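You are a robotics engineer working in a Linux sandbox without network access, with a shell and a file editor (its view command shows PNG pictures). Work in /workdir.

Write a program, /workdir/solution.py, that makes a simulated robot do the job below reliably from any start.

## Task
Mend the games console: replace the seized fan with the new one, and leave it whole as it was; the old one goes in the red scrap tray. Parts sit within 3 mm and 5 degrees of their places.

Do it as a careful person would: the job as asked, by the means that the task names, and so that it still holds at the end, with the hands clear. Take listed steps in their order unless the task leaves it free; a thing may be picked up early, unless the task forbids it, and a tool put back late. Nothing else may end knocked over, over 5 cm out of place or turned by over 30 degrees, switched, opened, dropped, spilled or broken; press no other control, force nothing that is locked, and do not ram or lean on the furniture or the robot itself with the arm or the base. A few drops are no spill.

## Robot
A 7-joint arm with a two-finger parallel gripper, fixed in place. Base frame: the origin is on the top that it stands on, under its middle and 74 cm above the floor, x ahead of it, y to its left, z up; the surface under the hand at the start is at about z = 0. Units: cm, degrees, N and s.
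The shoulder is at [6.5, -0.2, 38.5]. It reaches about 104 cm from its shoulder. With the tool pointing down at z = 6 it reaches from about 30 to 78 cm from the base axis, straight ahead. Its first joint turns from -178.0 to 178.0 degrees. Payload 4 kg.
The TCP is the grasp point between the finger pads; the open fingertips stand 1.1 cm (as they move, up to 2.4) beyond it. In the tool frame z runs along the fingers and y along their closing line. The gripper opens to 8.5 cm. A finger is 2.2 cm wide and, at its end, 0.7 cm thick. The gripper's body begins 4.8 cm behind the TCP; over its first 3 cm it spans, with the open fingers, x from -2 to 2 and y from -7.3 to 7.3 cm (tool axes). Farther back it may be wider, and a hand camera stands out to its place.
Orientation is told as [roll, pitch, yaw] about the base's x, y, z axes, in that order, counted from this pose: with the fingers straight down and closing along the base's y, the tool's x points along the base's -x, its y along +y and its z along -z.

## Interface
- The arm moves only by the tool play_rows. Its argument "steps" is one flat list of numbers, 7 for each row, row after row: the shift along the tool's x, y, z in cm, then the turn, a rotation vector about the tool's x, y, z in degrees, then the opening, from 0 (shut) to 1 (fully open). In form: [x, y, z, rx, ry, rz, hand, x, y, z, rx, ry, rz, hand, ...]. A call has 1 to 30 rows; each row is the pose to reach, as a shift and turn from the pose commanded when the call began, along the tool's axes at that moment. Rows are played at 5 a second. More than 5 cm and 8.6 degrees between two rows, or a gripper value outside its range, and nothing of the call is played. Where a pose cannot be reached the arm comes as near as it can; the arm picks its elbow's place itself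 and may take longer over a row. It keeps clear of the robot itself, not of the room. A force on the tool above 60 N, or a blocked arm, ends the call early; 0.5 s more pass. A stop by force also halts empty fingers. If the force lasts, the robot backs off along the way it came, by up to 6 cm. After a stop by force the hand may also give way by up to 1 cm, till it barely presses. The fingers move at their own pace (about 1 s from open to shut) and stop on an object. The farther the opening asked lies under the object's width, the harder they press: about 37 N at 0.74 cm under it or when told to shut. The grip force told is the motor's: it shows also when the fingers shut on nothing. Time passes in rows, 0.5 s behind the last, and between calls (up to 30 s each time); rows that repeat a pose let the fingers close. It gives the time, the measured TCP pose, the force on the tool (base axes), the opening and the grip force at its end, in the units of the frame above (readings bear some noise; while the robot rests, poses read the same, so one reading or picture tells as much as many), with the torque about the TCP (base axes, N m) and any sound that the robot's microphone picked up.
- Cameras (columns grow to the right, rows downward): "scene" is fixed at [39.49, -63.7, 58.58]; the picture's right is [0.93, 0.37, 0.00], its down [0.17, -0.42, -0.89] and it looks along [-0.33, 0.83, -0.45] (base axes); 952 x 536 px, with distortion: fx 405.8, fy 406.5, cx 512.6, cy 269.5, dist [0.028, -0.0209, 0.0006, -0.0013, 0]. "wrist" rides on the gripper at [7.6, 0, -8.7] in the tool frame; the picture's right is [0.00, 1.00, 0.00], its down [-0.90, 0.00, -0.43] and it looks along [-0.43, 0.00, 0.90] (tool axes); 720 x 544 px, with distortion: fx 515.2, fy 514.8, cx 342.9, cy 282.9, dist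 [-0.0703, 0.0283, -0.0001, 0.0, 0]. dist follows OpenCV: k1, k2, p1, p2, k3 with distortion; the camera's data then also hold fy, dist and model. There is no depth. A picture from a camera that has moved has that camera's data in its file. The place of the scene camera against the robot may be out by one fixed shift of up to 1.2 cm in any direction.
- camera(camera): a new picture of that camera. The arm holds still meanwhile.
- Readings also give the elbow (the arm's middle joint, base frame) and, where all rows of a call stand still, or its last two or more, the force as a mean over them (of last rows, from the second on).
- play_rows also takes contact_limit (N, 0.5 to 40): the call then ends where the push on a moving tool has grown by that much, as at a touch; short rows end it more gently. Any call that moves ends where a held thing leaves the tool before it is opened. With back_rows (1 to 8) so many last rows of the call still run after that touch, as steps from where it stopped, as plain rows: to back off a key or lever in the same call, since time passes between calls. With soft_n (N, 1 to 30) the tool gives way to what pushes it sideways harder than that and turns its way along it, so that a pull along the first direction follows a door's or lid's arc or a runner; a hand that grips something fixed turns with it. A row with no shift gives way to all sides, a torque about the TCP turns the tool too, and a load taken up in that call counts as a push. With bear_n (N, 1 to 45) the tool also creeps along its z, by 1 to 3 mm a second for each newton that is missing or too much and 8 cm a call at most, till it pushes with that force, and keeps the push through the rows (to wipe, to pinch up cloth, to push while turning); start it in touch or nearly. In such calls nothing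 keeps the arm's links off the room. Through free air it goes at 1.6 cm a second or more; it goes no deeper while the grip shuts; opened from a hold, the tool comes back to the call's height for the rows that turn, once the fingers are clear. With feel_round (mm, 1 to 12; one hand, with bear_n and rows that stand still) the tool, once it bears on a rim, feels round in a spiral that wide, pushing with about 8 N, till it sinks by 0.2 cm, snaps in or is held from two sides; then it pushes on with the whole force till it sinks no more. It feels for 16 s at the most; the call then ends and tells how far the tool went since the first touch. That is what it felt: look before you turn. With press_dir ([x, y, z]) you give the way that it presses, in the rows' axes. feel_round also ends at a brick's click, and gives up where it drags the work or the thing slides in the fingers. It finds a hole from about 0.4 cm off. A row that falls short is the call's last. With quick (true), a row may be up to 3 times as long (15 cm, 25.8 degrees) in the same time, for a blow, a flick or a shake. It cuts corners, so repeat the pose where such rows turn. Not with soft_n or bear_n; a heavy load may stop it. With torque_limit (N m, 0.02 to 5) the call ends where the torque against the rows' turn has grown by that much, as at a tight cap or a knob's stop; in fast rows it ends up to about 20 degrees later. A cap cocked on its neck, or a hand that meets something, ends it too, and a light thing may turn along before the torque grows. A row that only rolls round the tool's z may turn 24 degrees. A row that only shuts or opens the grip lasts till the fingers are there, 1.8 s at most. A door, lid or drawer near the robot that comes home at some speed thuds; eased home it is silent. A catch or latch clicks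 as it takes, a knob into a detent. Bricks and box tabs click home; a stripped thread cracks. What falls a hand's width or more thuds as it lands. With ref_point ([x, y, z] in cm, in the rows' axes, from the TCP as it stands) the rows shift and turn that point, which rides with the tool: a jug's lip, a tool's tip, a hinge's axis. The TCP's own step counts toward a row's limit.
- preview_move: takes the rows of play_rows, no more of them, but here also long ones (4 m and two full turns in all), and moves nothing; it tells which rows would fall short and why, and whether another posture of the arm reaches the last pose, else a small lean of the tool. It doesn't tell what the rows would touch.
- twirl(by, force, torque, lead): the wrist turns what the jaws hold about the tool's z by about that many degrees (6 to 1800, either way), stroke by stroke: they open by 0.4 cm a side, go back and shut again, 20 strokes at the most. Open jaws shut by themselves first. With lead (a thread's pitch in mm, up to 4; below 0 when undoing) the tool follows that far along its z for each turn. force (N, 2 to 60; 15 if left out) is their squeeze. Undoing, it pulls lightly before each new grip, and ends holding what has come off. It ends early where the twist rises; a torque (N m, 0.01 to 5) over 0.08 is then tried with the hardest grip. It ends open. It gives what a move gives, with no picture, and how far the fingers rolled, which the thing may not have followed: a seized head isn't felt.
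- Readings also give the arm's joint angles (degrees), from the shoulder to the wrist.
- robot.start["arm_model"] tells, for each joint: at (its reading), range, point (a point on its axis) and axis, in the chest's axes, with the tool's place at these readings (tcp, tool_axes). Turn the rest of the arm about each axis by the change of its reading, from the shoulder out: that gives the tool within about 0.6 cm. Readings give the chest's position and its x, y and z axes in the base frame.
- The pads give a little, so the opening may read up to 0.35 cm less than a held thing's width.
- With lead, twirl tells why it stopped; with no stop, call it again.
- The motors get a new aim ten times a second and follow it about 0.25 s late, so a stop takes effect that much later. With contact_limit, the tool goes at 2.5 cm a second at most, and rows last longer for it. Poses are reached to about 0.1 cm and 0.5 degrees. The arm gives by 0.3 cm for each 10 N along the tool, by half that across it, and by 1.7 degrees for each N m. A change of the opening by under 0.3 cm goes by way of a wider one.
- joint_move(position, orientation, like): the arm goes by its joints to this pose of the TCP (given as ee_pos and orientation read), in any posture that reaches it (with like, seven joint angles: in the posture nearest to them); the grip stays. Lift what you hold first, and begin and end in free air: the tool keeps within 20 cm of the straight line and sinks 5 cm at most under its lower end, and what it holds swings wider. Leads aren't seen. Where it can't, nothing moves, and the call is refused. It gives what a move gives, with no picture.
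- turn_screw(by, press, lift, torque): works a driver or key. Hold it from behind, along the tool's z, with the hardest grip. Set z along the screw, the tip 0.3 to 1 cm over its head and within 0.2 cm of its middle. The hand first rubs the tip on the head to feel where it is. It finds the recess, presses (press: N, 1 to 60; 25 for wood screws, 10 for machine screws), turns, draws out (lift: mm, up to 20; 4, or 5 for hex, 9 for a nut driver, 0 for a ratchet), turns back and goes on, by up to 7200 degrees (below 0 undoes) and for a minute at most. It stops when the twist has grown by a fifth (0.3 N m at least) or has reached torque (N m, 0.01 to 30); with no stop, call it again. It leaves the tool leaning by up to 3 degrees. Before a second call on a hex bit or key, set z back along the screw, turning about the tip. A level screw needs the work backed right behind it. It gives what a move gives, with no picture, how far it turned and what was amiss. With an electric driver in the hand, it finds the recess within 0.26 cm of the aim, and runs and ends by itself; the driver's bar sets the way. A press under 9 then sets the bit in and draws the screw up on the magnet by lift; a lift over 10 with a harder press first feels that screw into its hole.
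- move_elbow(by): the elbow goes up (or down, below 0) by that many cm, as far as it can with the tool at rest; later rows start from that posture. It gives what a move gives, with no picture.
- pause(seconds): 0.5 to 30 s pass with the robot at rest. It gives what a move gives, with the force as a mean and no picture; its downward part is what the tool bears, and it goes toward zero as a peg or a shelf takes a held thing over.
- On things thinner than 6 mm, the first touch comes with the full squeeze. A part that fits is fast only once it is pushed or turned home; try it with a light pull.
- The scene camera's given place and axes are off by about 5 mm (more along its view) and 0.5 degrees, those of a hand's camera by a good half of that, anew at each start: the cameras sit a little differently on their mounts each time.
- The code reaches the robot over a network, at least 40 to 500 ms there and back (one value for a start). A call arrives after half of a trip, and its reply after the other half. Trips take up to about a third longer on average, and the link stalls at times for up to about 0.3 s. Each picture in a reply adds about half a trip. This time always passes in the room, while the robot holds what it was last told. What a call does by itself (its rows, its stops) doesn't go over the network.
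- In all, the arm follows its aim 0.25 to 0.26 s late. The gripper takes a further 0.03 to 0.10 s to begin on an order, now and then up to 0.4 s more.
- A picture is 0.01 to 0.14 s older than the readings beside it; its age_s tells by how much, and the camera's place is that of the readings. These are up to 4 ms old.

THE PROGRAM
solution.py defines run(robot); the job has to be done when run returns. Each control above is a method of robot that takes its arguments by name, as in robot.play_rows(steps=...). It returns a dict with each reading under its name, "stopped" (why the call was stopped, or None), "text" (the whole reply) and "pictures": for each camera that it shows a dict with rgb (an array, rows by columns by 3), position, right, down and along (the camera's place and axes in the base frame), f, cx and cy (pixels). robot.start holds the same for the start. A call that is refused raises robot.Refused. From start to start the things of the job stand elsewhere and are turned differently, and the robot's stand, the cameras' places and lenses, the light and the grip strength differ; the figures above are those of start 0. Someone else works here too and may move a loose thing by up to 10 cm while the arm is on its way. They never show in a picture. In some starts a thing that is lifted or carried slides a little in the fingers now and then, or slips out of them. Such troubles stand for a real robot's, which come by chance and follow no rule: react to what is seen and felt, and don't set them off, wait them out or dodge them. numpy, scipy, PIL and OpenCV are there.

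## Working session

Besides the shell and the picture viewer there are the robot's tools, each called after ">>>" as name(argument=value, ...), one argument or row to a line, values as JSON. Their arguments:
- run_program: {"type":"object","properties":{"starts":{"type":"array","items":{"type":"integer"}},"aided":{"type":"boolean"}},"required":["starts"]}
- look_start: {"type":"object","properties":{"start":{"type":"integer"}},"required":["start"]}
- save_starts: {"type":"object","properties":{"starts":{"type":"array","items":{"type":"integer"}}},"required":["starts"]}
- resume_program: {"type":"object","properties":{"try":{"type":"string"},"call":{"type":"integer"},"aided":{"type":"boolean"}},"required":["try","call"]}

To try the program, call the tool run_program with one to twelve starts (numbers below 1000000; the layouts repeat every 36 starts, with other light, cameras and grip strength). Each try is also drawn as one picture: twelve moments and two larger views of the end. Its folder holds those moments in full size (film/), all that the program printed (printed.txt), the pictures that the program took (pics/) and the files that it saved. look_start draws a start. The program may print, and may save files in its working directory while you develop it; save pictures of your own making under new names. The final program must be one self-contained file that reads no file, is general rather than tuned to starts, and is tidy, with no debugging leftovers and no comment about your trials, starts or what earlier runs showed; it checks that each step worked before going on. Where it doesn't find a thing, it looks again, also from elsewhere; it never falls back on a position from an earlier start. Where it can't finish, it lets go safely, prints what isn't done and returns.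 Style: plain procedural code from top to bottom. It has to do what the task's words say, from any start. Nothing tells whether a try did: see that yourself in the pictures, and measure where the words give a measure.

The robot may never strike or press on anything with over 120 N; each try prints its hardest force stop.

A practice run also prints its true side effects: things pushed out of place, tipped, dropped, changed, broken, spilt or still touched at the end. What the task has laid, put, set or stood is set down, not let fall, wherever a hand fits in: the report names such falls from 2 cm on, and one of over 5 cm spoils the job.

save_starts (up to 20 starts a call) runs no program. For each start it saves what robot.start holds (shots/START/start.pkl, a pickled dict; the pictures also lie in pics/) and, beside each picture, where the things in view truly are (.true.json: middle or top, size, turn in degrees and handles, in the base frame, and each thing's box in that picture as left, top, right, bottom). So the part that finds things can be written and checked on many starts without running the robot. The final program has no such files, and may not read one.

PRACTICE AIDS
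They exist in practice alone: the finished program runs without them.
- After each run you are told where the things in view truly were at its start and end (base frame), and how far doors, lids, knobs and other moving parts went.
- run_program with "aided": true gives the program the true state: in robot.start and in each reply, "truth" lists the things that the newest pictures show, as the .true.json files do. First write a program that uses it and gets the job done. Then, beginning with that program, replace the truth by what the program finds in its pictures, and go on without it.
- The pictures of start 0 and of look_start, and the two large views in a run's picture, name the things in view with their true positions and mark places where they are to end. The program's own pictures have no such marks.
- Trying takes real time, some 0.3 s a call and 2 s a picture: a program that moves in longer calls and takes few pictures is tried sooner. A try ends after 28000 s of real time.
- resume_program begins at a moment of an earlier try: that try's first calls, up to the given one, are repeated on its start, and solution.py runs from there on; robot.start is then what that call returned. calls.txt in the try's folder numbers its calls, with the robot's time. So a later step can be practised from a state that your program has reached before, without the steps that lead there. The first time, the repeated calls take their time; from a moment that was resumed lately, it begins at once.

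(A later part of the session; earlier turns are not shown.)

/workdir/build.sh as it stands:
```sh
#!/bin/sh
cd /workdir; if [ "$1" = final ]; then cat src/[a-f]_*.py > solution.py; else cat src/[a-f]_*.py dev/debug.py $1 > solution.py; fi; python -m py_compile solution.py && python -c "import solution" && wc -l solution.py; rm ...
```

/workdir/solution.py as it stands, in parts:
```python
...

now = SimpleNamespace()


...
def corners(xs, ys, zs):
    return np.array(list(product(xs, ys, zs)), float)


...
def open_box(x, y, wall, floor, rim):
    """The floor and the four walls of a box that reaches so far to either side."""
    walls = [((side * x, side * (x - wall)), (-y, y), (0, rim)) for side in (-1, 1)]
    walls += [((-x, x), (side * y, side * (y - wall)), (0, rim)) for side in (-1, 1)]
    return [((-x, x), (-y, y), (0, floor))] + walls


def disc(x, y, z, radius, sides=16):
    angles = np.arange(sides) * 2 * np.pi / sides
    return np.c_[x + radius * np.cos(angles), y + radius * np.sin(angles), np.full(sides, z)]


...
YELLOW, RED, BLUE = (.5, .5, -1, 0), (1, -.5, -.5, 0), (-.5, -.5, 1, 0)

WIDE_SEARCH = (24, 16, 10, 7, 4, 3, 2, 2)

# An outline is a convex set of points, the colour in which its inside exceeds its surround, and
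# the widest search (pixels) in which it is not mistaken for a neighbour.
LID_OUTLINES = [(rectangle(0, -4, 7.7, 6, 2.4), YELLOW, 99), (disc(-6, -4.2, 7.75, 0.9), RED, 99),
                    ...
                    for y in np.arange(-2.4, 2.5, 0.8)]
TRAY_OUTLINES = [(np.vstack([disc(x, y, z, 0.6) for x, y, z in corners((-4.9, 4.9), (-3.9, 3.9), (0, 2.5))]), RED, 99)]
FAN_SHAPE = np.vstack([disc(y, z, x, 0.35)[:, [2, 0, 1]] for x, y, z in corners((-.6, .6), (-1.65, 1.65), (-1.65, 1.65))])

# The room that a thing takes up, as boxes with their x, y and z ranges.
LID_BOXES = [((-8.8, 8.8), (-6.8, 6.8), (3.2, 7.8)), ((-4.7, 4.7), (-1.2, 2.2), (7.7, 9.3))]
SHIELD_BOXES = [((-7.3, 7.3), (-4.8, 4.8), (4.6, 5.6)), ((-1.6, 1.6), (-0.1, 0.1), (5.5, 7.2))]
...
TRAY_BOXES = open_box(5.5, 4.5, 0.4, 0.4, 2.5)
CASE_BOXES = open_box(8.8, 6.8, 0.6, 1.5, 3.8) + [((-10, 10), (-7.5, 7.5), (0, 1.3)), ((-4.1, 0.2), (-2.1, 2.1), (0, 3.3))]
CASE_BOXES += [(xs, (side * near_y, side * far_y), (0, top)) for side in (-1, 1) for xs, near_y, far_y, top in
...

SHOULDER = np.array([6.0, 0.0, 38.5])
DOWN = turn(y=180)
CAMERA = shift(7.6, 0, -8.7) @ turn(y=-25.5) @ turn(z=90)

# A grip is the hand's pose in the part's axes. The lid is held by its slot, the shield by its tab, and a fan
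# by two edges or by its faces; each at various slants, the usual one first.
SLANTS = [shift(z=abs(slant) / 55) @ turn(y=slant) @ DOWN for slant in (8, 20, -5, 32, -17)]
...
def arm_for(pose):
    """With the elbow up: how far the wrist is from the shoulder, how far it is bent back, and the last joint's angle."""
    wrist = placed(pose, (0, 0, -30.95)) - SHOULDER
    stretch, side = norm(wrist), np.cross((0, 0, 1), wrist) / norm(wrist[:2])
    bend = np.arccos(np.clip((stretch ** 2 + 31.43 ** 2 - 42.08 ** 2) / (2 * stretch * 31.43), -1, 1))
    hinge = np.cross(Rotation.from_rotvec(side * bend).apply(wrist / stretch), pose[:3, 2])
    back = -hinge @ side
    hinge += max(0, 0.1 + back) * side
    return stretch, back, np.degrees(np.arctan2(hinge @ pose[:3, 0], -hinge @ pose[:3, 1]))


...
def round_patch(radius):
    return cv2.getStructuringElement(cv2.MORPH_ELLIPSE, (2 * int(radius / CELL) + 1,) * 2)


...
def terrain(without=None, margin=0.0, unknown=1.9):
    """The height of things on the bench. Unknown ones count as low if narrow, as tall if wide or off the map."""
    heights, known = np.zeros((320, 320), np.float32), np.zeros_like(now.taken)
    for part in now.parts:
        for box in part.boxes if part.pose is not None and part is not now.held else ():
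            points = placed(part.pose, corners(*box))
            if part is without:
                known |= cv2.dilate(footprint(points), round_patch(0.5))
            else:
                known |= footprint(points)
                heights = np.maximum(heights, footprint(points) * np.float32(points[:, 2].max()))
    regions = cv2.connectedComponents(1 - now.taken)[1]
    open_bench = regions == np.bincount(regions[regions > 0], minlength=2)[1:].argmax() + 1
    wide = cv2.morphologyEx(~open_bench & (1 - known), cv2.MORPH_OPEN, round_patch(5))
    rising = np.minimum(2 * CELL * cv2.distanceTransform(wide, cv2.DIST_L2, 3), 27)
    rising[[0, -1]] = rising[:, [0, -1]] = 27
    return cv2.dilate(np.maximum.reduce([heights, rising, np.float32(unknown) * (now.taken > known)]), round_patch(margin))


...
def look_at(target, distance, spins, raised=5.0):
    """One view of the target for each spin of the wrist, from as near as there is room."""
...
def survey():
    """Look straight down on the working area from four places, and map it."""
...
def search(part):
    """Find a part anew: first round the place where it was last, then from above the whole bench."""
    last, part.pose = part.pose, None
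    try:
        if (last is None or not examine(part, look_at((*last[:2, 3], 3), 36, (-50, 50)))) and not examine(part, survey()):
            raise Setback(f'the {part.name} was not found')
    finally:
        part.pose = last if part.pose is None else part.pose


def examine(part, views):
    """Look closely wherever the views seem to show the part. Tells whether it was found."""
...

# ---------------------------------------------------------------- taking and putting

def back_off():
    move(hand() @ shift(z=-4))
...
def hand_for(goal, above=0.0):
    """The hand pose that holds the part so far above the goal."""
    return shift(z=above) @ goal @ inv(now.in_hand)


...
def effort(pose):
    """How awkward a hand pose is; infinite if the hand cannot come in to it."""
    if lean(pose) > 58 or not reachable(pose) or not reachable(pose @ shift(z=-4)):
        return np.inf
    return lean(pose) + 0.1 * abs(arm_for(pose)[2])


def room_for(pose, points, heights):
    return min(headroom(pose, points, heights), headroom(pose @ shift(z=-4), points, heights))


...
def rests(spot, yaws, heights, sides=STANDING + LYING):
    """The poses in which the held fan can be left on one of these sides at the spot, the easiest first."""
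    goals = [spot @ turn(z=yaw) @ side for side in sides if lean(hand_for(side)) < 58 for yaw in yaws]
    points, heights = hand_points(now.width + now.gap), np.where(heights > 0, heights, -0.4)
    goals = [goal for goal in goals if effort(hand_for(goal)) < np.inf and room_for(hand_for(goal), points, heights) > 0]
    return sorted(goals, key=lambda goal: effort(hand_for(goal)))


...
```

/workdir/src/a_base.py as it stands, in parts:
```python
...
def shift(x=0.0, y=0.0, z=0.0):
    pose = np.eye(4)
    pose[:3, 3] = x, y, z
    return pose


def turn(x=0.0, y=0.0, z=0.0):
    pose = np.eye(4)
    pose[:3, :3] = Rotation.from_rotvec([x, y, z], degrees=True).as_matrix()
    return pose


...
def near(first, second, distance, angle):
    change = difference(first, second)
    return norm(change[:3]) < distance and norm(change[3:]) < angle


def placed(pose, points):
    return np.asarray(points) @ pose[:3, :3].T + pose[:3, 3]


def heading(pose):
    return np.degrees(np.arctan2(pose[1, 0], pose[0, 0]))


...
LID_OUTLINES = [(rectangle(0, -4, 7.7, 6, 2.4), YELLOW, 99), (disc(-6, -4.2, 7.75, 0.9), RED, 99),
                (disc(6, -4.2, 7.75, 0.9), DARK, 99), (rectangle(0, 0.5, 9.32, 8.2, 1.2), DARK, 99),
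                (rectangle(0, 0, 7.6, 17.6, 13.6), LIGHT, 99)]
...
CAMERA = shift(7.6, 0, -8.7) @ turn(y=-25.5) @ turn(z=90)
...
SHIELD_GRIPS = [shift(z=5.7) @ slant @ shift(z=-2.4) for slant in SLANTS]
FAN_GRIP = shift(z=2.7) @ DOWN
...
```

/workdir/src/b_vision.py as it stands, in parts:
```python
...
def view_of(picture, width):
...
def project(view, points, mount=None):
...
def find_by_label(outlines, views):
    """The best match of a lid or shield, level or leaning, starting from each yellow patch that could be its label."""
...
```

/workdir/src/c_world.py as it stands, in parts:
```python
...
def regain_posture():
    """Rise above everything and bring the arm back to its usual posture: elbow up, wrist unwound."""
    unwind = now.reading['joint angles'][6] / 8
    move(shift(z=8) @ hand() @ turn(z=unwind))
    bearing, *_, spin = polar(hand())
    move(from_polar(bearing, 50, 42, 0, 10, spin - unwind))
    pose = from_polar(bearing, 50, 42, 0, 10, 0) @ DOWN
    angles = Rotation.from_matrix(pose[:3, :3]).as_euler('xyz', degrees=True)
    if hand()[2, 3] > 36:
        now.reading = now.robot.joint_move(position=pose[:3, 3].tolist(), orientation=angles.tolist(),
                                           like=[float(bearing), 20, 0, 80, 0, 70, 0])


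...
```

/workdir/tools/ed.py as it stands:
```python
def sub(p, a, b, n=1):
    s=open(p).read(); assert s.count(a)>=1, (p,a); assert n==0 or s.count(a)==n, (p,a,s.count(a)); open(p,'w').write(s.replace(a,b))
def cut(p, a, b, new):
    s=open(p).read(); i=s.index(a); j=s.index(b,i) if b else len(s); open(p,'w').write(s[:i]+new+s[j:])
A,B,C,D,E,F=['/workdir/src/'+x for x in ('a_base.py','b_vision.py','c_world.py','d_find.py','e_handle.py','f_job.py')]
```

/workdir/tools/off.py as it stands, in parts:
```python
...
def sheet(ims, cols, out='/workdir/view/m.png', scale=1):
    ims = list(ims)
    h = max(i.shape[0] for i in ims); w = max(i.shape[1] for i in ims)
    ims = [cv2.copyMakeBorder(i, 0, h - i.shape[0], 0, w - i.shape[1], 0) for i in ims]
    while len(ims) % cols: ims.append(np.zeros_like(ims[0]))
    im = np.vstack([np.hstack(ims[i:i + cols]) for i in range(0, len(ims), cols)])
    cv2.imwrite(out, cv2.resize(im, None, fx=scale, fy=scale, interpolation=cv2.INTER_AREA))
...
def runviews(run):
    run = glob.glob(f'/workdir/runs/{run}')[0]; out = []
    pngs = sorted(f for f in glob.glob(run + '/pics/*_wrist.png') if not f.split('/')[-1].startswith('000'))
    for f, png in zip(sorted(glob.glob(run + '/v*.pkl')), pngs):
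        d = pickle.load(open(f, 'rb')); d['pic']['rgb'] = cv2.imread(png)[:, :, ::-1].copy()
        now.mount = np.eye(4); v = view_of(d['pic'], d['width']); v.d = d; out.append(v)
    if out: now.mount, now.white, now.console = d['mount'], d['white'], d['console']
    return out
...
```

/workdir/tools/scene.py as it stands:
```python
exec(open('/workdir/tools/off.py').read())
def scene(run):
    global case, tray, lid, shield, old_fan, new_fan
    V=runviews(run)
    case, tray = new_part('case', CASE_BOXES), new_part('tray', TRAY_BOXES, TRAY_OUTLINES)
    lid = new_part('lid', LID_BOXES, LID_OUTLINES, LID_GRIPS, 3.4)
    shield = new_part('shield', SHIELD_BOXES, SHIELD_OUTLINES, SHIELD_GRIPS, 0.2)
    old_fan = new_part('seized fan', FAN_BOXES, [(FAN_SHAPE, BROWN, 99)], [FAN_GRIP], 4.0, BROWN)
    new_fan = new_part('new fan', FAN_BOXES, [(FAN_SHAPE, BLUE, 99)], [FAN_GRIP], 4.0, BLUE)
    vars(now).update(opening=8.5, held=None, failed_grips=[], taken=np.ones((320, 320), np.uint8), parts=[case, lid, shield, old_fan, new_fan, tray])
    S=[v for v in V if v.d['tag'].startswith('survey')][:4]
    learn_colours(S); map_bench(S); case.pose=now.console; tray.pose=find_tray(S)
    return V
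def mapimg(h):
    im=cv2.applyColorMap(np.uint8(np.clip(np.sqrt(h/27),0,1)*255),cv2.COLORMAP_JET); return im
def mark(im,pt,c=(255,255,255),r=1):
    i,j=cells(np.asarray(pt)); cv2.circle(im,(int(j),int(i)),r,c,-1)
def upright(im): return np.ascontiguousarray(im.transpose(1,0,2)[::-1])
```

```bash
cd /workdir; cat > /tmp/e9.py <<'EOF'
exec(open('/workdir/tools/ed.py').read())
cut(A, "TRAY_OUTLINES = ", "\n# The room that", '''TRAY_SHAPE = np.vstack([disc(x, y, z, 0.6) for x, y, z in corners((-4.9, 4.9), (-3.9, 3.9), (0, 2.5))])
FAN_SHAPE = np.vstack([disc(y, z, x, 0.35)[:, [2, 0, 1]]
                       for x, y, z in corners((-0.6, 0.6), (-1.65, 1.65), (-1.65, 1.65))])
''')
sub(F, "TRAY_BOXES, TRAY_OUTLINES)", "TRAY_BOXES, [(TRAY_SHAPE, RED, 99)])")
cut(A, "CASE_BOXES = ", "\nSHOULDER", '''POSTS = [((x - 0.4, x + 0.4), (y - 0.4, y + 0.4), (0, 6.2)) for x in (-6.2, 2.6) for y in (-3.8, 3.8)]
GUIDES = [((5.3, 7.1), (y - 0.4, y + 0.4), (0, 3.3)) for y in (-1.9, 1.9)]
CAPACITORS = [((4.9, 6.7), (y - 0.3, y + 0.3), (0, 2.7)) for y in (-4.8, 4.8)]
FOOT, HEAT_SINK = ((-10, 10), (-7.5, 7.5), (0, 1.3)), ((-4.1, 0.2), (-2.1, 2.1), (0, 3.3))
CASE_BOXES = open_box(8.8, 6.8, 0.6, 1.5, 3.8) + POSTS + GUIDES + CAPACITORS + [FOOT, HEAT_SINK]
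''')
sub(A, '''"""With the elbow up: how far the wrist is from the shoulder, how far it is bent back, and the last joint's angle."""''',
       '''"""With the elbow up: the wrist's distance from the shoulder, its backward bend, and the last joint's angle."""''')
sub(C, """    return cv2.dilate(np.maximum.reduce([heights, rising, np.float32(unknown) * (now.taken > known)]), round_patch(margin))
""", """    narrow = np.float32(unknown) * (now.taken > known)
    return cv2.dilate(np.maximum.reduce([heights, rising, narrow]), round_patch(margin))
""")
sub(D, """        if (last is None or not examine(part, look_at((*last[:2, 3], 3), 36, (-50, 50)))) and not examine(part, survey()):
""", """        nearby = last is not None and examine(part, look_at((*last[:2, 3], 3), 36, (-50, 50)))
        if not nearby and not examine(part, survey()):
""")
sub(E, """    goals = [goal for goal in goals if effort(hand_for(goal)) < np.inf and room_for(hand_for(goal), points, heights) > 0]
""", """    goals = [goal for goal in goals if effort(hand_for(goal)) < np.inf]
    goals = [goal for goal in goals if room_for(hand_for(goal), points, heights) > 0]
""")
sub(A, "# An outline is a convex set", "ANY = 99\n\n# An outline is a convex set")
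for p in (A,F):
    s=open(p).read(); import re
    s=re.sub(r', 99\)', ', ANY)', s); open(p,'w').write(s)
sub(A, "WIDE_SEARCH = (24, 16, 10, 7, 4, 3, 2, 2)\n\nANY = 99\n", "# How far to either side of an outline its edge is sought, in pixels, round after round.\nWIDE_SEARCH, ANY = (24, 16, 10, 7, 4, 3, 2, 2), np.inf\n")
sub(A, "now = SimpleNamespace()\n", "# What is known at present: the last readings, what the hand holds, the parts' poses and the map of the bench.\nnow = SimpleNamespace()\n")
sub(A, "and a fan\n# by two edges or by its faces;", "and a fan\n# by two edges, also off its middle, or by its faces;")
sub(E, "\n# ---------------------------------------------------------------- taking and putting", "\n\n# ---------------------------------------------------------------- taking and putting")
EOF
python /tmp/e9.py; sed -i 's/TRAY_BOXES, TRAY_OUTLINES)/TRAY_BOXES, [(TRAY_SHAPE, RED, 99)])/' tools/scene.py; ./build.sh final; awk 'length>120{print FILENAME": "FNR": "length}' solution.py; python - <<'EOF'
import ast,re
s=open('/workdir/solution.py').read(); t=ast.parse(s)
names=[n.name for n in t.body if isinstance(n,(ast.FunctionDef,ast.ClassDef))]+[x.id for n in t.body if isinstance(n,ast.Assign) for tg in n.targets for x in ast.walk(tg) if isinstance(x,ast.Name)]
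print('unused:',[n for n in names if len(re.findall(r'\b'+n+r'\b',s))<2])
print([i+1 for i,l in enumerate(s.split('\n')) if l.startswith('# ----') and s.split('\n')[i-2]!=''])
EOF
sed -n 86,150p solution.py
```

```text
1130 solution.py
unused: ['run']
[415]
    angles = np.arange(sides) * 2 * np.pi / sides
    return np.c_[x + radius * np.cos(angles), y + radius * np.sin(angles), np.full(sides, z)]


# ---------------------------------------------------------------- the parts and the hand

# Colours are weights on a picture's red, green and blue, and on a fourth layer that marks what is brown.
DARK, LIGHT, BROWN = (-.33, -.34, -.33, 0), (.33, .34, .33, 0), (0, 0, 0, 1)
YELLOW, RED, BLUE = (.5, .5, -1, 0), (1, -.5, -.5, 0), (-.5, -.5, 1, 0)

# How far to either side of an outline its edge is sought, in pixels, round after round.
WIDE_SEARCH, ANY = (24, 16, 10, 7, 4, 3, 2, 2), np.inf

# An outline is a convex set of points, the colour in which its inside exceeds its surround, and
# the widest search (pixels) in which it is not mistaken for a neighbour.
LID_OUTLINES = [(rectangle(0, -4, 7.7, 6, 2.4), YELLOW, ANY), (disc(-6, -4.2, 7.75, 0.9), RED, ANY),
                (disc(6, -4.2, 7.75, 0.9), DARK, ANY), (rectangle(0, 0.5, 9.32, 8.2, 1.2), DARK, ANY),
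                (rectangle(0, 0, 7.6, 17.6, 13.6), LIGHT, ANY)]
SHIELD_OUTLINES = [(rectangle(-0.4, -2.9, 5.5, 3.8, 2), YELLOW, ANY), (rectangle(0.05, 0, 5.5, 14.5, 9.6), LIGHT, ANY)]
SHIELD_OUTLINES += [(disc(x, y, 5.5, 0.17, 6), DARK, 4) for x in (-4.8, -4, -3.2, 2, 2.8, 3.6, 4.4, 5.2, 6)
                    for y in np.arange(-2.4, 2.5, 0.8)]
TRAY_SHAPE = np.vstack([disc(x, y, z, 0.6) for x, y, z in corners((-4.9, 4.9), (-3.9, 3.9), (0, 2.5))])
FAN_SHAPE = np.vstack([disc(y, z, x, 0.35)[:, [2, 0, 1]]
                       for x, y, z in corners((-0.6, 0.6), (-1.65, 1.65), (-1.65, 1.65))])

# The room that a thing takes up, as boxes with their x, y and z ranges.
LID_BOXES = [((-8.8, 8.8), (-6.8, 6.8), (3.2, 7.8)), ((-4.7, 4.7), (-1.2, 2.2), (7.7, 9.3))]
SHIELD_BOXES = [((-7.3, 7.3), (-4.8, 4.8), (4.6, 5.6)), ((-1.6, 1.6), (-0.1, 0.1), (5.5, 7.2))]
FAN_BOXES = [((-0.6, 0.6), (-2, 2), (-2, 2))]
TRAY_BOXES = open_box(5.5, 4.5, 0.4, 0.4, 2.5)
POSTS = [((x - 0.4, x + 0.4), (y - 0.4, y + 0.4), (0, 6.2)) for x in (-6.2, 2.6) for y in (-3.8, 3.8)]
GUIDES = [((5.3, 7.1), (y - 0.4, y + 0.4), (0, 3.3)) for y in (-1.9, 1.9)]
CAPACITORS = [((4.9, 6.7), (y - 0.3, y + 0.3), (0, 2.7)) for y in (-4.8, 4.8)]
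FOOT, HEAT_SINK = ((-10, 10), (-7.5, 7.5), (0, 1.3)), ((-4.1, 0.2), (-2.1, 2.1), (0, 3.3))
CASE_BOXES = open_box(8.8, 6.8, 0.6, 1.5, 3.8) + POSTS + GUIDES + CAPACITORS + [FOOT, HEAT_SINK]

SHOULDER = np.array([6.0, 0.0, 38.5])
DOWN = turn(y=180)
CAMERA = shift(7.6, 0, -8.7) @ turn(y=-25.5) @ turn(z=90)

# A grip is the hand's pose in the part's axes. The lid is held by its slot, the shield by its tab, and a fan
# by two edges, also off its middle, or by its faces; each at various slants, the usual one first.
SLANTS = [shift(z=abs(slant) / 55) @ turn(y=slant) @ DOWN for slant in (8, 20, -5, 32, -17)]
LID_GRIPS = [shift(0, 0.5, 7.85) @ slant @ shift(z=-2.3) for slant in SLANTS]
SHIELD_GRIPS = [shift(z=5.7) @ slant @ shift(z=-2.4) for slant in SLANTS]
FAN_GRIP = shift(z=2.7) @ DOWN
FAN_GRIPS = [(FAN_GRIP, 4.0)]
FAN_GRIPS += [(turn(y=slant) @ shift(z=np.interp(abs(slant), (0, 55, 90), (2.7, 2.55, 1.95))) @ DOWN, 4.0)
              for slant in (-70, -45, -20, 20, 40, 55, 70, 90)]
FAN_GRIPS += [(turn(y=90) @ shift(aside, 0, 1.95) @ DOWN, 4.0) for aside in (-1.2, -0.6, 0.6, 1.2)]
FAN_GRIPS += [(turn(x=slant) @ turn(z=90) @ shift(z=2.7 + abs(slant) / 90) @ DOWN, 1.2) for slant in (-22, 0, 22, 45)]

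# A fan on the bench stands on an edge, is let go so nearly upright that it settles on one, or lies on a face.
STANDING = [shift(z=2) @ turn(x=quarter) for quarter in (0, 90, 180, 270)]
TEETERING = [shift(z=0.07) @ turn(y=tilt) @ side for tilt in (-10, 10) for side in STANDING]
LYING = [shift(z=0.6) @ turn(y=side) for side in (90, -90)]

HAND_BODY = [((-3.8, 3.8), (-4.3, 4.3), (-13, -6.5)), ((-4.7, 4.7), (-4.7, 4.7), (-32, -12)),
             ((6, 10.4), (-1.7, 1.7), (-12.3, -8)), ((-6.5, -3.5), (-2.2, 2.2), (-13, -8.5)),
             ((3, 8.5), (-4.8, 4.8), (-18, -13.5)), ((-6.5, 6.5), (-6.5, 6.5), (-37, -26))]


def finger_boxes(width):
    half, tip = width / 2, np.interp(width, (0, 3.4, 5.5, 8.5), (2.4, 2.3, 2.0, 1.1))
    boxes = [(1.1, half, half + 0.75, tip - 3.75, tip), (1.1, half, half + 1.5, tip - 3.75, tip - 0.8),
```

```bash
cd /workdir; sed -i '1s/^$/\n/' src/c_world.py; ./build.sh final; python - <<'EOF'
s=open('/workdir/solution.py').read().split('\n')
print([i+1 for i,l in enumerate(s) if l.startswith('# ----') and (s[i-2]!='' or s[i-3]=='')])
EOF
cp solution.py dev/final_a.py; grep -c 'DBG\|INJECT\|pickle\|open(' solution.py
```

```text
1131 solution.py
[]
0
```

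>>> run_program(
  starts=[1000,1001,1002,1003,1004,1005,1006,1007,1008,1009,1010,1011],
)

```text
start 1000: the program ran to its end; ended at 239 s after 141 calls; force stops 0; side effects: none; picture: runs/032_start1000/film.png
truly, at the start (base frame, cm): new fan middle [10.2, 47.3, 2.4], turned -161.0 degrees; console lid middle [22.3, 68.0, 6.3], turned -90.0 degrees; red scrap tray top [31.3, 49.0, 0.4], turned -90.0 degrees; memory card middle [35.3, 21.5, 3.3], turned -90.0 degrees; leaflet middle [54.2, 1.0, 13.3], turned -90.0 degrees; ball top middle [28.2, 21.5, 3.0], turned -90.0 degrees; leaflet middle [47.6, 57.6, 13.3], turned -90.0 degrees; dust washer middle [22.6, 21.5, 1.9], turned -90.0 degrees; peg holder middle [22.6, 21.5, 1.2], turned -90.0 degrees; red scrap tray middle [31.3, 49.0, 1.3], turned -90.0 degrees
truly, at the end (base frame, cm): console lid middle [22.3, 68.0, 6.3], turned -90.0 degrees; seized fan middle [31.4, 49.2, 2.4], turned -90.0 degrees; red scrap tray top [31.3, 49.0, 0.4], turned -90.0 degrees; fan holder middle [12.5, 52.6, 0.9], turned -84.0 degrees; leaflet middle [47.6, 57.6, 13.3], turned -90.0 degrees; red scrap tray middle [31.3, 49.0, 1.3], turned -90.0 degrees
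The console is mended and closed; the seized fan is in the tray.

start 1001: the program ran to its end; ended at 226 s after 140 calls; force stops 0; side effects: none; picture: runs/032_start1001/film.png
truly, at the start (base frame, cm): new fan middle [16.5, 44.2, 2.0], turned -114.0 degrees; console lid middle [22.3, 68.0, 6.3], turned -90.0 degrees; red scrap tray top [31.3, 49.0, 0.4], turned -90.0 degrees; red scrap tray middle [31.3, 49.0, 1.3], turned -90.0 degrees; ball top middle [28.2, 21.5, 3.0], turned -90.0 degrees; fan holder middle [18.3, 50.5, 0.9], turned -90.0 degrees; dust washer middle [22.6, 21.5, 1.9], turned -90.0 degrees; memory card middle [35.3, 21.5, 3.3], turned -90.0 degrees; shaft sleeve middle [17.0, 21.5, 2.1], turned -90.0 degrees; peg holder middle [22.6, 21.5, 1.2], turned -90.0 degrees
truly, at the end (base frame, cm): console lid middle [22.3, 68.0, 6.3], turned -90.0 degrees; seized fan middle [31.4, 49.2, 2.4], turned -91.0 degrees; red scrap tray top [31.3, 49.0, 0.4], turned -90.0 degrees; fan holder middle [18.3, 50.5, 0.9], turned -90.0 degrees; red scrap tray middle [31.3, 49.0, 1.3], turned -90.0 degrees; leaflet middle [49.3, 78.5, 13.3], turned -80.0 degrees
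The console is mended and closed; the seized fan is in the tray.

start 1002: the program ran to its end; ended at 205 s after 143 calls; force stops 0; side effects: none; picture: runs/032_start1002/film.png
truly, at the start (base frame, cm): new fan middle [17.2, 50.0, 2.0], turned 18.0 degrees; console lid middle [27.3, 63.0, 6.3], turned -90.0 degrees; red scrap tray top [36.3, 44.0, 0.4], turned -90.0 degrees; memory card middle [40.3, 16.5, 3.3], turned -90.0 degrees; ball top middle [33.2, 16.5, 3.0], turned -90.0 degrees; dust washer middle [27.6, 16.5, 1.9], turned -90.0 degrees; peg holder middle [27.6, 16.5, 1.2], turned -90.0 degrees; red scrap tray middle [36.3, 44.0, 1.3], turned -90.0 degrees; fan holder middle [23.3, 45.5, 0.9], turned -90.0 degrees; arcade stick case middle [28.3, -4.0, 4.5], turned -90.0 degrees; leaflet middle [59.2, -4.0, 13.3], turned -90.0 degrees
truly, at the end (base frame, cm): console lid middle [27.3, 63.0, 6.3], turned -90.0 degrees; seized fan middle [36.2, 44.4, 2.4], turned -90.0 degrees; fan holder middle [23.3, 45.5, 0.9], turned -90.0 degrees; leaflet middle [53.3, 67.3, 13.3], turned -91.0 degrees; red scrap tray middle [36.3, 44.0, 1.3], turned -90.0 degrees
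The console is mended and closed; the seized fan is in the tray.

start 1003: the program ran to its end; ended at 335 s after 204 calls; force stops 0; side effects: none; picture: runs/032_start1003/film.png
truly, at the start (base frame, cm): new fan middle [28.7, 45.5, 0.6], turned 170.0 degrees; console lid middle [27.3, 68.0, 6.3], turned -90.0 degrees; red scrap tray top [36.3, 49.0, 0.4], turned -90.0 degrees; memory card middle [40.3, 21.5, 3.3], turned -90.0 degrees; ball top middle [33.2, 21.5, 3.0], turned -90.0 degrees; dust washer middle [27.6, 21.5, 1.9], turned -90.0 degrees; peg holder middle [27.6, 21.5, 1.2], turned -90.0 degrees; shaft sleeve middle [22.0, 21.5, 2.1], turned -90.0 degrees; leaflet middle [59.2, 1.0, 13.3], turned -90.0 degrees; red scrap tray middle [36.3, 49.0, 1.3], turned -90.0 degrees; arcade stick case middle [28.3, 1.0, 4.5], turned -90.0 degrees; fan holder middle [23.3, 50.5, 0.9], turned -90.0 degrees
truly, at the end (base frame, cm): console lid middle [27.3, 68.0, 6.3], turned -90.0 degrees; seized fan middle [36.3, 49.2, 2.4], turned -91.0 degrees; red scrap tray top [36.3, 49.0, 0.4], turned -90.0 degrees; fan holder middle [23.3, 50.5, 0.9], turned -90.0 degrees; red scrap tray middle [36.3, 49.0, 1.3], turned -90.0 degrees; leaflet middle [55.6, 65.6, 13.3], turned -82.0 degrees
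Trying again: the new fan is not where it was
Trying again: the lid slipped out of the fingers
The console is mended and closed; the seized fan is in the tray.

start 1004: the program ran to its end; ended at 234 s after 159 calls; force stops 0; side effects: none; picture: runs/032_start1004/film.png
truly, at the start (base frame, cm): new fan middle [22.8, 44.9, 1.0], turned 165.0 degrees; console lid middle [22.3, 68.0, 6.3], turned -90.0 degrees; red scrap tray top [31.3, 49.0, 0.4], turned -90.0 degrees; fan holder middle [16.9, 45.7, 0.9], turned -105.0 degrees; red scrap tray middle [31.3, 49.0, 1.3], turned -90.0 degrees; shaft sleeve middle [17.0, 21.5, 2.1], turned -90.0 degrees; dust washer middle [22.6, 21.5, 1.9], turned -90.0 degrees; ball top middle [28.2, 21.5, 3.0], turned -90.0 degrees; peg holder middle [22.6, 21.5, 1.2], turned -90.0 degrees; memory card middle [35.3, 21.5, 3.3], turned -90.0 degrees
truly, at the end (base frame, cm): console lid middle [22.3, 68.0, 6.3], turned -90.0 degrees; seized fan middle [31.3, 49.3, 2.4], turned -90.0 degrees; red scrap tray top [31.3, 49.0, 0.4], turned -90.0 degrees; red scrap tray middle [31.3, 49.0, 1.3], turned -90.0 degrees; leaflet middle [48.0, 78.2, 13.3], turned -80.0 degrees; fan holder middle [16.9, 45.7, 0.9], turned -105.0 degrees
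The console is mended and closed; the seized fan is in the tray.

start 1005: the program ran to its end; ended at 307 s after 195 calls; force stops 0; side effects: none; picture: runs/032_start1005/film.png
truly, at the start (base frame, cm): new fan middle [53.0, -10.0, 2.0], turned -35.0 degrees; console lid middle [68.0, -22.3, 6.3], turned 180.0 degrees; red scrap tray top [49.0, -31.3, 0.4], turned 180.0 degrees
truly, at the end (base frame, cm): console lid middle [68.0, -22.3, 6.3], turned 180.0 degrees; seized fan middle [49.2, -31.4, 2.4], turned 180.0 degrees; red scrap tray top [49.0, -31.3, 0.4], turned 180.0 degrees; fan holder middle [50.5, -18.3, 0.9], turned 180.0 degrees; leaflet middle [59.5, -47.0, 13.3], turned 180.0 degrees; red scrap tray middle [49.0, -31.3, 1.3], turned 180.0 degrees
Trying again: the lid is not where it was
Trying again: the lid slipped out of the fingers
The console is mended and closed; the seized fan is in the tray.

start 1006: the program ran to its end; ended at 225 s after 131 calls; force stops 0; side effects: none; picture: runs/032_start1006/film.png
truly, at the start (base frame, cm): new fan middle [26.5, 35.0, 2.0], turned -17.0 degrees; console lid middle [27.3, 63.0, 6.3], turned -90.0 degrees; red scrap tray top [36.3, 44.0, 0.4], turned -90.0 degrees; fan holder middle [23.3, 45.5, 0.9], turned -90.0 degrees; red scrap tray middle [36.3, 44.0, 1.3], turned -90.0 degrees; shaft sleeve middle [22.0, 16.5, 2.1], turned -90.0 degrees; dust washer middle [27.6, 16.5, 1.9], turned -90.0 degrees
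truly, at the end (base frame, cm): console lid middle [27.3, 63.0, 6.3], turned -90.0 degrees; seized fan middle [36.5, 44.3, 2.4], turned -90.0 degrees; fan holder middle [23.3, 45.5, 0.9], turned -90.0 degrees; red scrap tray middle [36.3, 44.0, 1.3], turned -90.0 degrees; leaflet middle [58.3, 71.4, 13.3], turned -91.0 degrees
The console is mended and closed; the seized fan is in the tray.

start 1007: the program ran to its end; ended at 184 s after 134 calls; force stops 0; side effects: none; picture: runs/032_start1007/film.png
truly, at the start (base frame, cm): new fan middle [14.8, 39.0, 2.0], turned 32.0 degrees; console lid middle [22.3, 63.0, 6.3], turned -90.0 degrees; red scrap tray top [31.3, 44.0, 0.4], turned -90.0 degrees; fan holder middle [18.3, 45.5, 0.9], turned -90.0 degrees; red scrap tray middle [31.3, 44.0, 1.3], turned -90.0 degrees; ball top middle [28.2, 16.5, 3.0], turned -90.0 degrees; dust washer middle [22.6, 16.5, 1.9], turned -90.0 degrees; shaft sleeve middle [17.0, 16.5, 2.1], turned -90.0 degrees; memory card middle [35.3, 16.5, 3.3], turned -90.0 degrees; peg holder middle [22.6, 16.5, 1.2], turned -90.0 degrees
truly, at the end (base frame, cm): console lid middle [22.3, 63.0, 6.3], turned -90.0 degrees; seized fan middle [31.4, 44.2, 2.4], turned -91.0 degrees; red scrap tray top [31.3, 44.0, 0.4], turned -90.0 degrees; fan holder middle [18.3, 45.5, 0.9], turned -90.0 degrees; red scrap tray middle [31.3, 44.0, 1.3], turned -90.0 degrees; leaflet middle [48.9, 76.6, 13.3], turned -80.0 degrees
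The console is mended and closed; the seized fan is in the tray.

start 1008: the program ran to its end; ended at 225 s after 144 calls; force stops 0; side effects: none; picture: runs/032_start1008/film.png
truly, at the start (base frame, cm): new fan middle [32.0, 64.9, 2.0], turned 14.0 degrees; console lid middle [22.3, 58.0, 6.3], turned -90.0 degrees; red scrap tray top [31.3, 39.0, 0.4], turned -90.0 degrees; memory card middle [35.3, 11.5, 3.3], turned -90.0 degrees; red scrap tray middle [31.3, 39.0, 1.3], turned -90.0 degrees; ball top middle [28.2, 11.5, 3.0], turned -90.0 degrees; peg holder middle [22.6, 11.5, 1.2], turned -90.0 degrees; fan holder middle [18.3, 40.5, 0.9], turned -90.0 degrees
truly, at the end (base frame, cm): console lid middle [22.3, 58.0, 6.3], turned -90.0 degrees; seized fan middle [31.4, 39.3, 2.4], turned -91.0 degrees; red scrap tray top [31.3, 39.0, 0.4], turned -90.0 degrees; fan holder middle [18.3, 40.5, 0.9], turned -90.0 degrees; red scrap tray middle [31.3, 39.0, 1.3], turned -90.0 degrees; leaflet middle [48.2, 71.5, 13.3], turned -80.0 degrees
The console is mended and closed; the seized fan is in the tray.

start 1009: the program ran to its end; ended at 200 s after 132 calls; force stops 0; side effects: none; picture: runs/032_start1009/film.png
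truly, at the start (base frame, cm): new fan middle [26.0, 43.3, 2.0], turned 174.0 degrees; console lid middle [27.3, 68.0, 6.3], turned -90.0 degrees; red scrap tray top [36.3, 49.0, 0.4], turned -90.0 degrees; fan holder middle [23.3, 50.5, 0.9], turned -90.0 degrees; red scrap tray middle [36.3, 49.0, 1.3], turned -90.0 degrees; shaft sleeve middle [22.0, 21.5, 2.1], turned -90.0 degrees
truly, at the end (base frame, cm): console lid middle [27.3, 68.0, 6.3], turned -90.0 degrees; seized fan middle [36.1, 49.2, 2.4], turned -90.0 degrees; red scrap tray top [36.3, 49.0, 0.4], turned -90.0 degrees; fan holder middle [23.3, 50.5, 0.9], turned -90.0 degrees; red scrap tray middle [36.3, 49.0, 1.3], turned -90.0 degrees; leaflet middle [55.1, 67.1, 13.3], turned -93.0 degrees
The console is mended and closed; the seized fan is in the tray.

start 1010: the program ran to its end; ended at 276 s after 142 calls; force stops 0; side effects: none; picture: runs/032_start1010/film.png
truly, at the start (base frame, cm): new fan middle [47.2, -13.6, 2.4], turned -113.0 degrees; console lid middle [68.0, -22.3, 6.3], turned 180.0 degrees; red scrap tray top [49.0, -31.3, 0.4], turned 180.0 degrees; memory card middle [21.5, -35.3, 3.3], turned 180.0 degrees; ball top middle [21.5, -28.2, 3.0], turned 180.0 degrees; red scrap tray middle [49.0, -31.3, 1.3], turned 180.0 degrees; leaflet middle [64.7, -49.4, 13.3], turned -174.0 degrees; peg holder middle [21.5, -22.6, 1.2], turned -180.0 degrees; fan holder middle [51.0, -16.4, 0.9], turned 145.0 degrees
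truly, at the end (base frame, cm): console lid middle [68.0, -22.3, 6.3], turned 180.0 degrees; seized fan middle [49.2, -31.5, 2.4], turned 180.0 degrees; red scrap tray top [49.0, -31.3, 0.4], turned -180.0 degrees; fan holder middle [51.1, -16.4, 0.9], turned 145.0 degrees; leaflet middle [64.7, -49.4, 13.3], turned -174.0 degrees; red scrap tray middle [49.0, -31.3, 1.3], turned -180.0 degrees
The console is mended and closed; the seized fan is in the tray.

start 1011: the program ran to its end; ended at 191 s after 135 calls; force stops 0; side effects: none; picture: runs/032_start1011/film.png
truly, at the start (base frame, cm): new fan middle [31.1, 31.1, 2.0], turned -50.0 degrees; console lid middle [22.3, 58.0, 6.3], turned -90.0 degrees; red scrap tray top [28.5, 40.6, 0.4], turned 95.0 degrees; red scrap tray middle [28.5, 40.6, 1.3], turned 95.0 degrees; fan holder middle [18.3, 40.5, 0.9], turned -90.0 degrees; ball top middle [28.2, 11.5, 3.0], turned -90.0 degrees; memory card middle [35.3, 11.5, 3.3], turned -90.0 degrees; dust washer middle [22.6, 11.5, 1.9], turned -90.0 degrees; shaft sleeve middle [17.0, 11.5, 2.1], turned -90.0 degrees; peg holder middle [22.6, 11.5, 1.2], turned -90.0 degrees
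truly, at the end (base frame, cm): console lid middle [22.3, 58.0, 6.3], turned -90.0 degrees; seized fan middle [28.7, 40.8, 2.4], turned -86.0 degrees; red scrap tray top [28.5, 40.6, 0.4], turned 95.0 degrees; fan holder middle [18.3, 40.5, 0.9], turned -90.0 degrees; red scrap tray middle [28.5, 40.6, 1.3], turned 95.0 degrees; leaflet middle [49.6, 66.1, 13.3], turned -87.0 degrees
The console is mended and closed; the seized fan is in the tray.
```

```bash
cd /workdir; ls runs/032_start1000 runs/032_start1000/film | tr '\n' ' '; cat runs/032_start1000/pics/$(ls runs/032_start1000/pics | grep wrist.json | tail -1) | tr -d ' \n' | cut -c1-500; cat > tools/verify.py <<'EOF'
exec(open('/workdir/tools/off.py').read())
import os
def load(j):
    d=json.load(open(j)); d['rgb']=cv2.imread(j[:-5]+'.png')[:,:,::-1].copy(); return d
def crop(v,pt,half,size=190):
    c=project(v,np.array([pt]))[0]; r=half*515/norm(v.told[:3,3]-pt)
    im=cv2.getRectSubPix(np.ascontiguousarray(v.lens['rgb'][:,:,::-1]),(int(2*r),int(2*r)),tuple(c))
    return (255*(cv2.resize(im,(size,size),interpolation=cv2.INTER_AREA)/255.)**0.75).astype(np.uint8)
ims=[]
for r in sorted(glob.glob('/workdir/runs/'+sys.argv[1])):
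    J=sorted(glob.glob(r+'/pics/*_wrist.json'))[1:]; H=[]
    for j in J:
        d=json.load(open(j)); T=shift(*d['position']); T[:3,:3]=Rotation.from_matrix(np.c_[d['right'],d['down'],d['along']]).as_matrix(); H.append(T@inv(CAMERA))
    last=view_of(load(J[-1]),5.0); con,s=find_by_label(LID_OUTLINES,[last]); con=shift(*con[:2,3])@turn(z=heading(con))
    def pick(pose):
        k=[i for i,h in enumerate(H) if near(h,pose,0.9,6)][-1]; return view_of(load(J[k]),5.0)
    f=pick(con@shift(6.2,0,3.4)@FAN_GRIP@shift(z=-4)); sh=pick(con@SHIELD_GRIPS[0]@shift(z=-4))
    a=crop(f,placed(con,(6.2,0,3.4)),4); cv2.putText(a,r.split('start')[-1],(3,16),0,0.55,(0,255,255),2)
    b=cv2.resize(sh.lens['rgb'][:,:,::-1],(252,190),interpolation=cv2.INTER_AREA)
    ims.append(np.hstack([a,b]))
sheet(ims,3)
EOF
timeout 400 python tools/verify.py '032*'
```

```text
runs/032_start1000: calls.txt film film.png pics printed.txt solution.py  runs/032_start1000/film: 00_0s.png 01_22s.png 02_37s.png 03_53s.png 04_78s.png 05_98s.png 06_110s.png 07_136s.png 08_162s.png 09_190s.png 10_212s.png 11_239s.png {"position":[22.48,73.17,22.63],"right":[1.0,0.0002,0.0017],"down":[-0.0003,-0.9524,0.3048],"along":[0.0017,-0.3048,-0.9524],"f":515.2,"cx":342.9,"cy":282.9,"fy":514.8,"dist":[-0.0703,0.0283,-0.0001,0.0,0],"model":"radial","age_s":0.108}
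```

View /workdir/view/m.png

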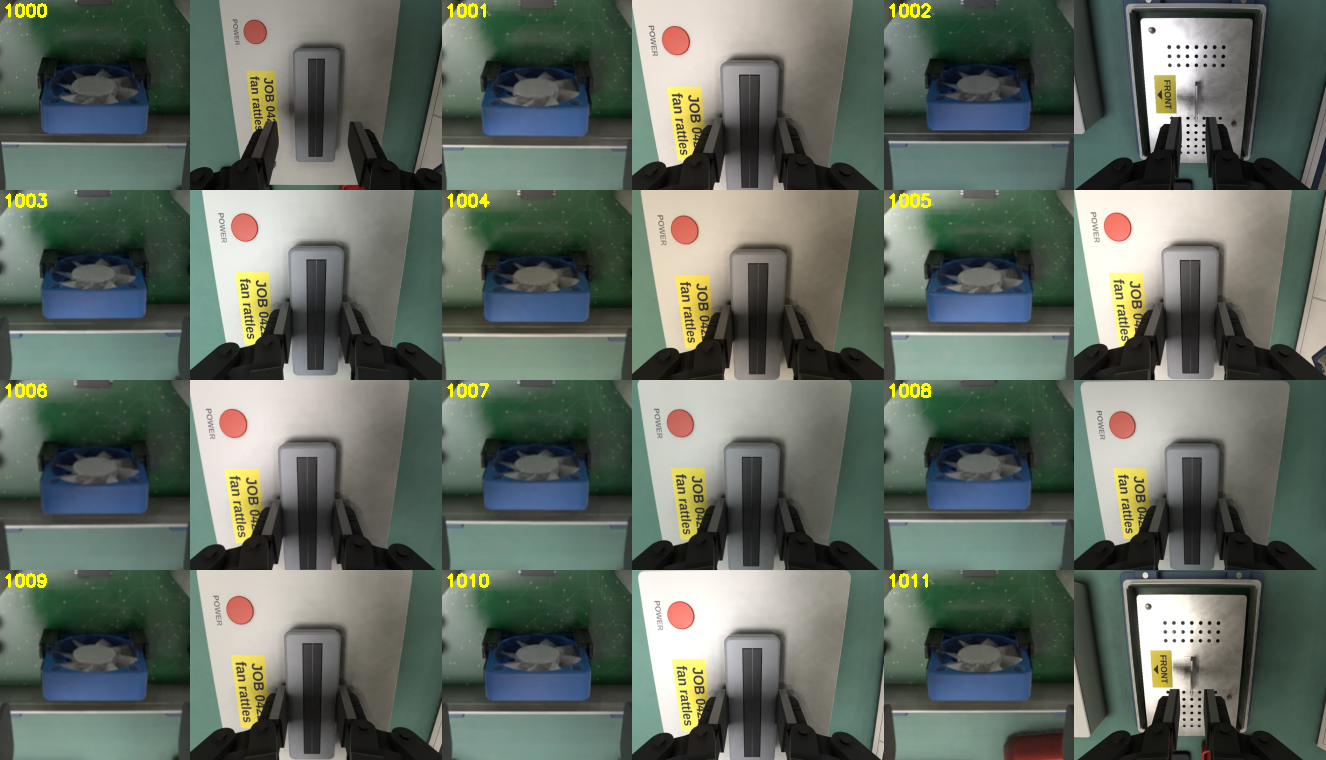

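```bash
cd /workdir && cat tools/verify.py && ls && cmp solution.py dev/final_a.py && ls -d tries/032* 2>/dev/null | head -20
```

```text
exec(open('/workdir/tools/off.py').read())
import os
def load(j):
    d=json.load(open(j)); d['rgb']=cv2.imread(j[:-5]+'.png')[:,:,::-1].copy(); return d
def crop(v,pt,half,size=190):
    c=project(v,np.array([pt]))[0]; r=half*515/norm(v.told[:3,3]-pt)
    im=cv2.getRectSubPix(np.ascontiguousarray(v.lens['rgb'][:,:,::-1]),(int(2*r),int(2*r)),tuple(c))
    return (255*(cv2.resize(im,(size,size),interpolation=cv2.INTER_AREA)/255.)**0.75).astype(np.uint8)
ims=[]
for r in sorted(glob.glob('/workdir/runs/'+sys.argv[1])):
    J=sorted(glob.glob(r+'/pics/*_wrist.json'))[1:]; H=[]
    for j in J:
        d=json.load(open(j)); T=shift(*d['position']); T[:3,:3]=Rotation.from_matrix(np.c_[d['right'],d['down'],d['along']]).as_matrix(); H.append(T@inv(CAMERA))
    last=view_of(load(J[-1]),5.0); con,s=find_by_label(LID_OUTLINES,[last]); con=shift(*con[:2,3])@turn(z=heading(con))
    def pick(pose):
        k=[i for i,h in enumerate(H) if near(h,pose,0.9,6)][-1]; return view_of(load(J[k]),5.0)
    f=pick(con@shift(6.2,0,3.4)@FAN_GRIP@shift(z=-4)); sh=pick(con@SHIELD_GRIPS[0]@shift(z=-4))
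    a=crop(f,placed(con,(6.2,0,3.4)),4); cv2.putText(a,r.split('start')[-1],(3,16),0,0.55,(0,255,255),2)
    b=cv2.resize(sh.lens['rgb'][:,:,::-1],(252,190),interpolation=cv2.INTER_AREA)
    ims.append(np.hstack([a,b]))
sheet(ims,3)
build.sh
dev
pics
runs
shots
solution.py
src
src_v1
start0
tools
view
```

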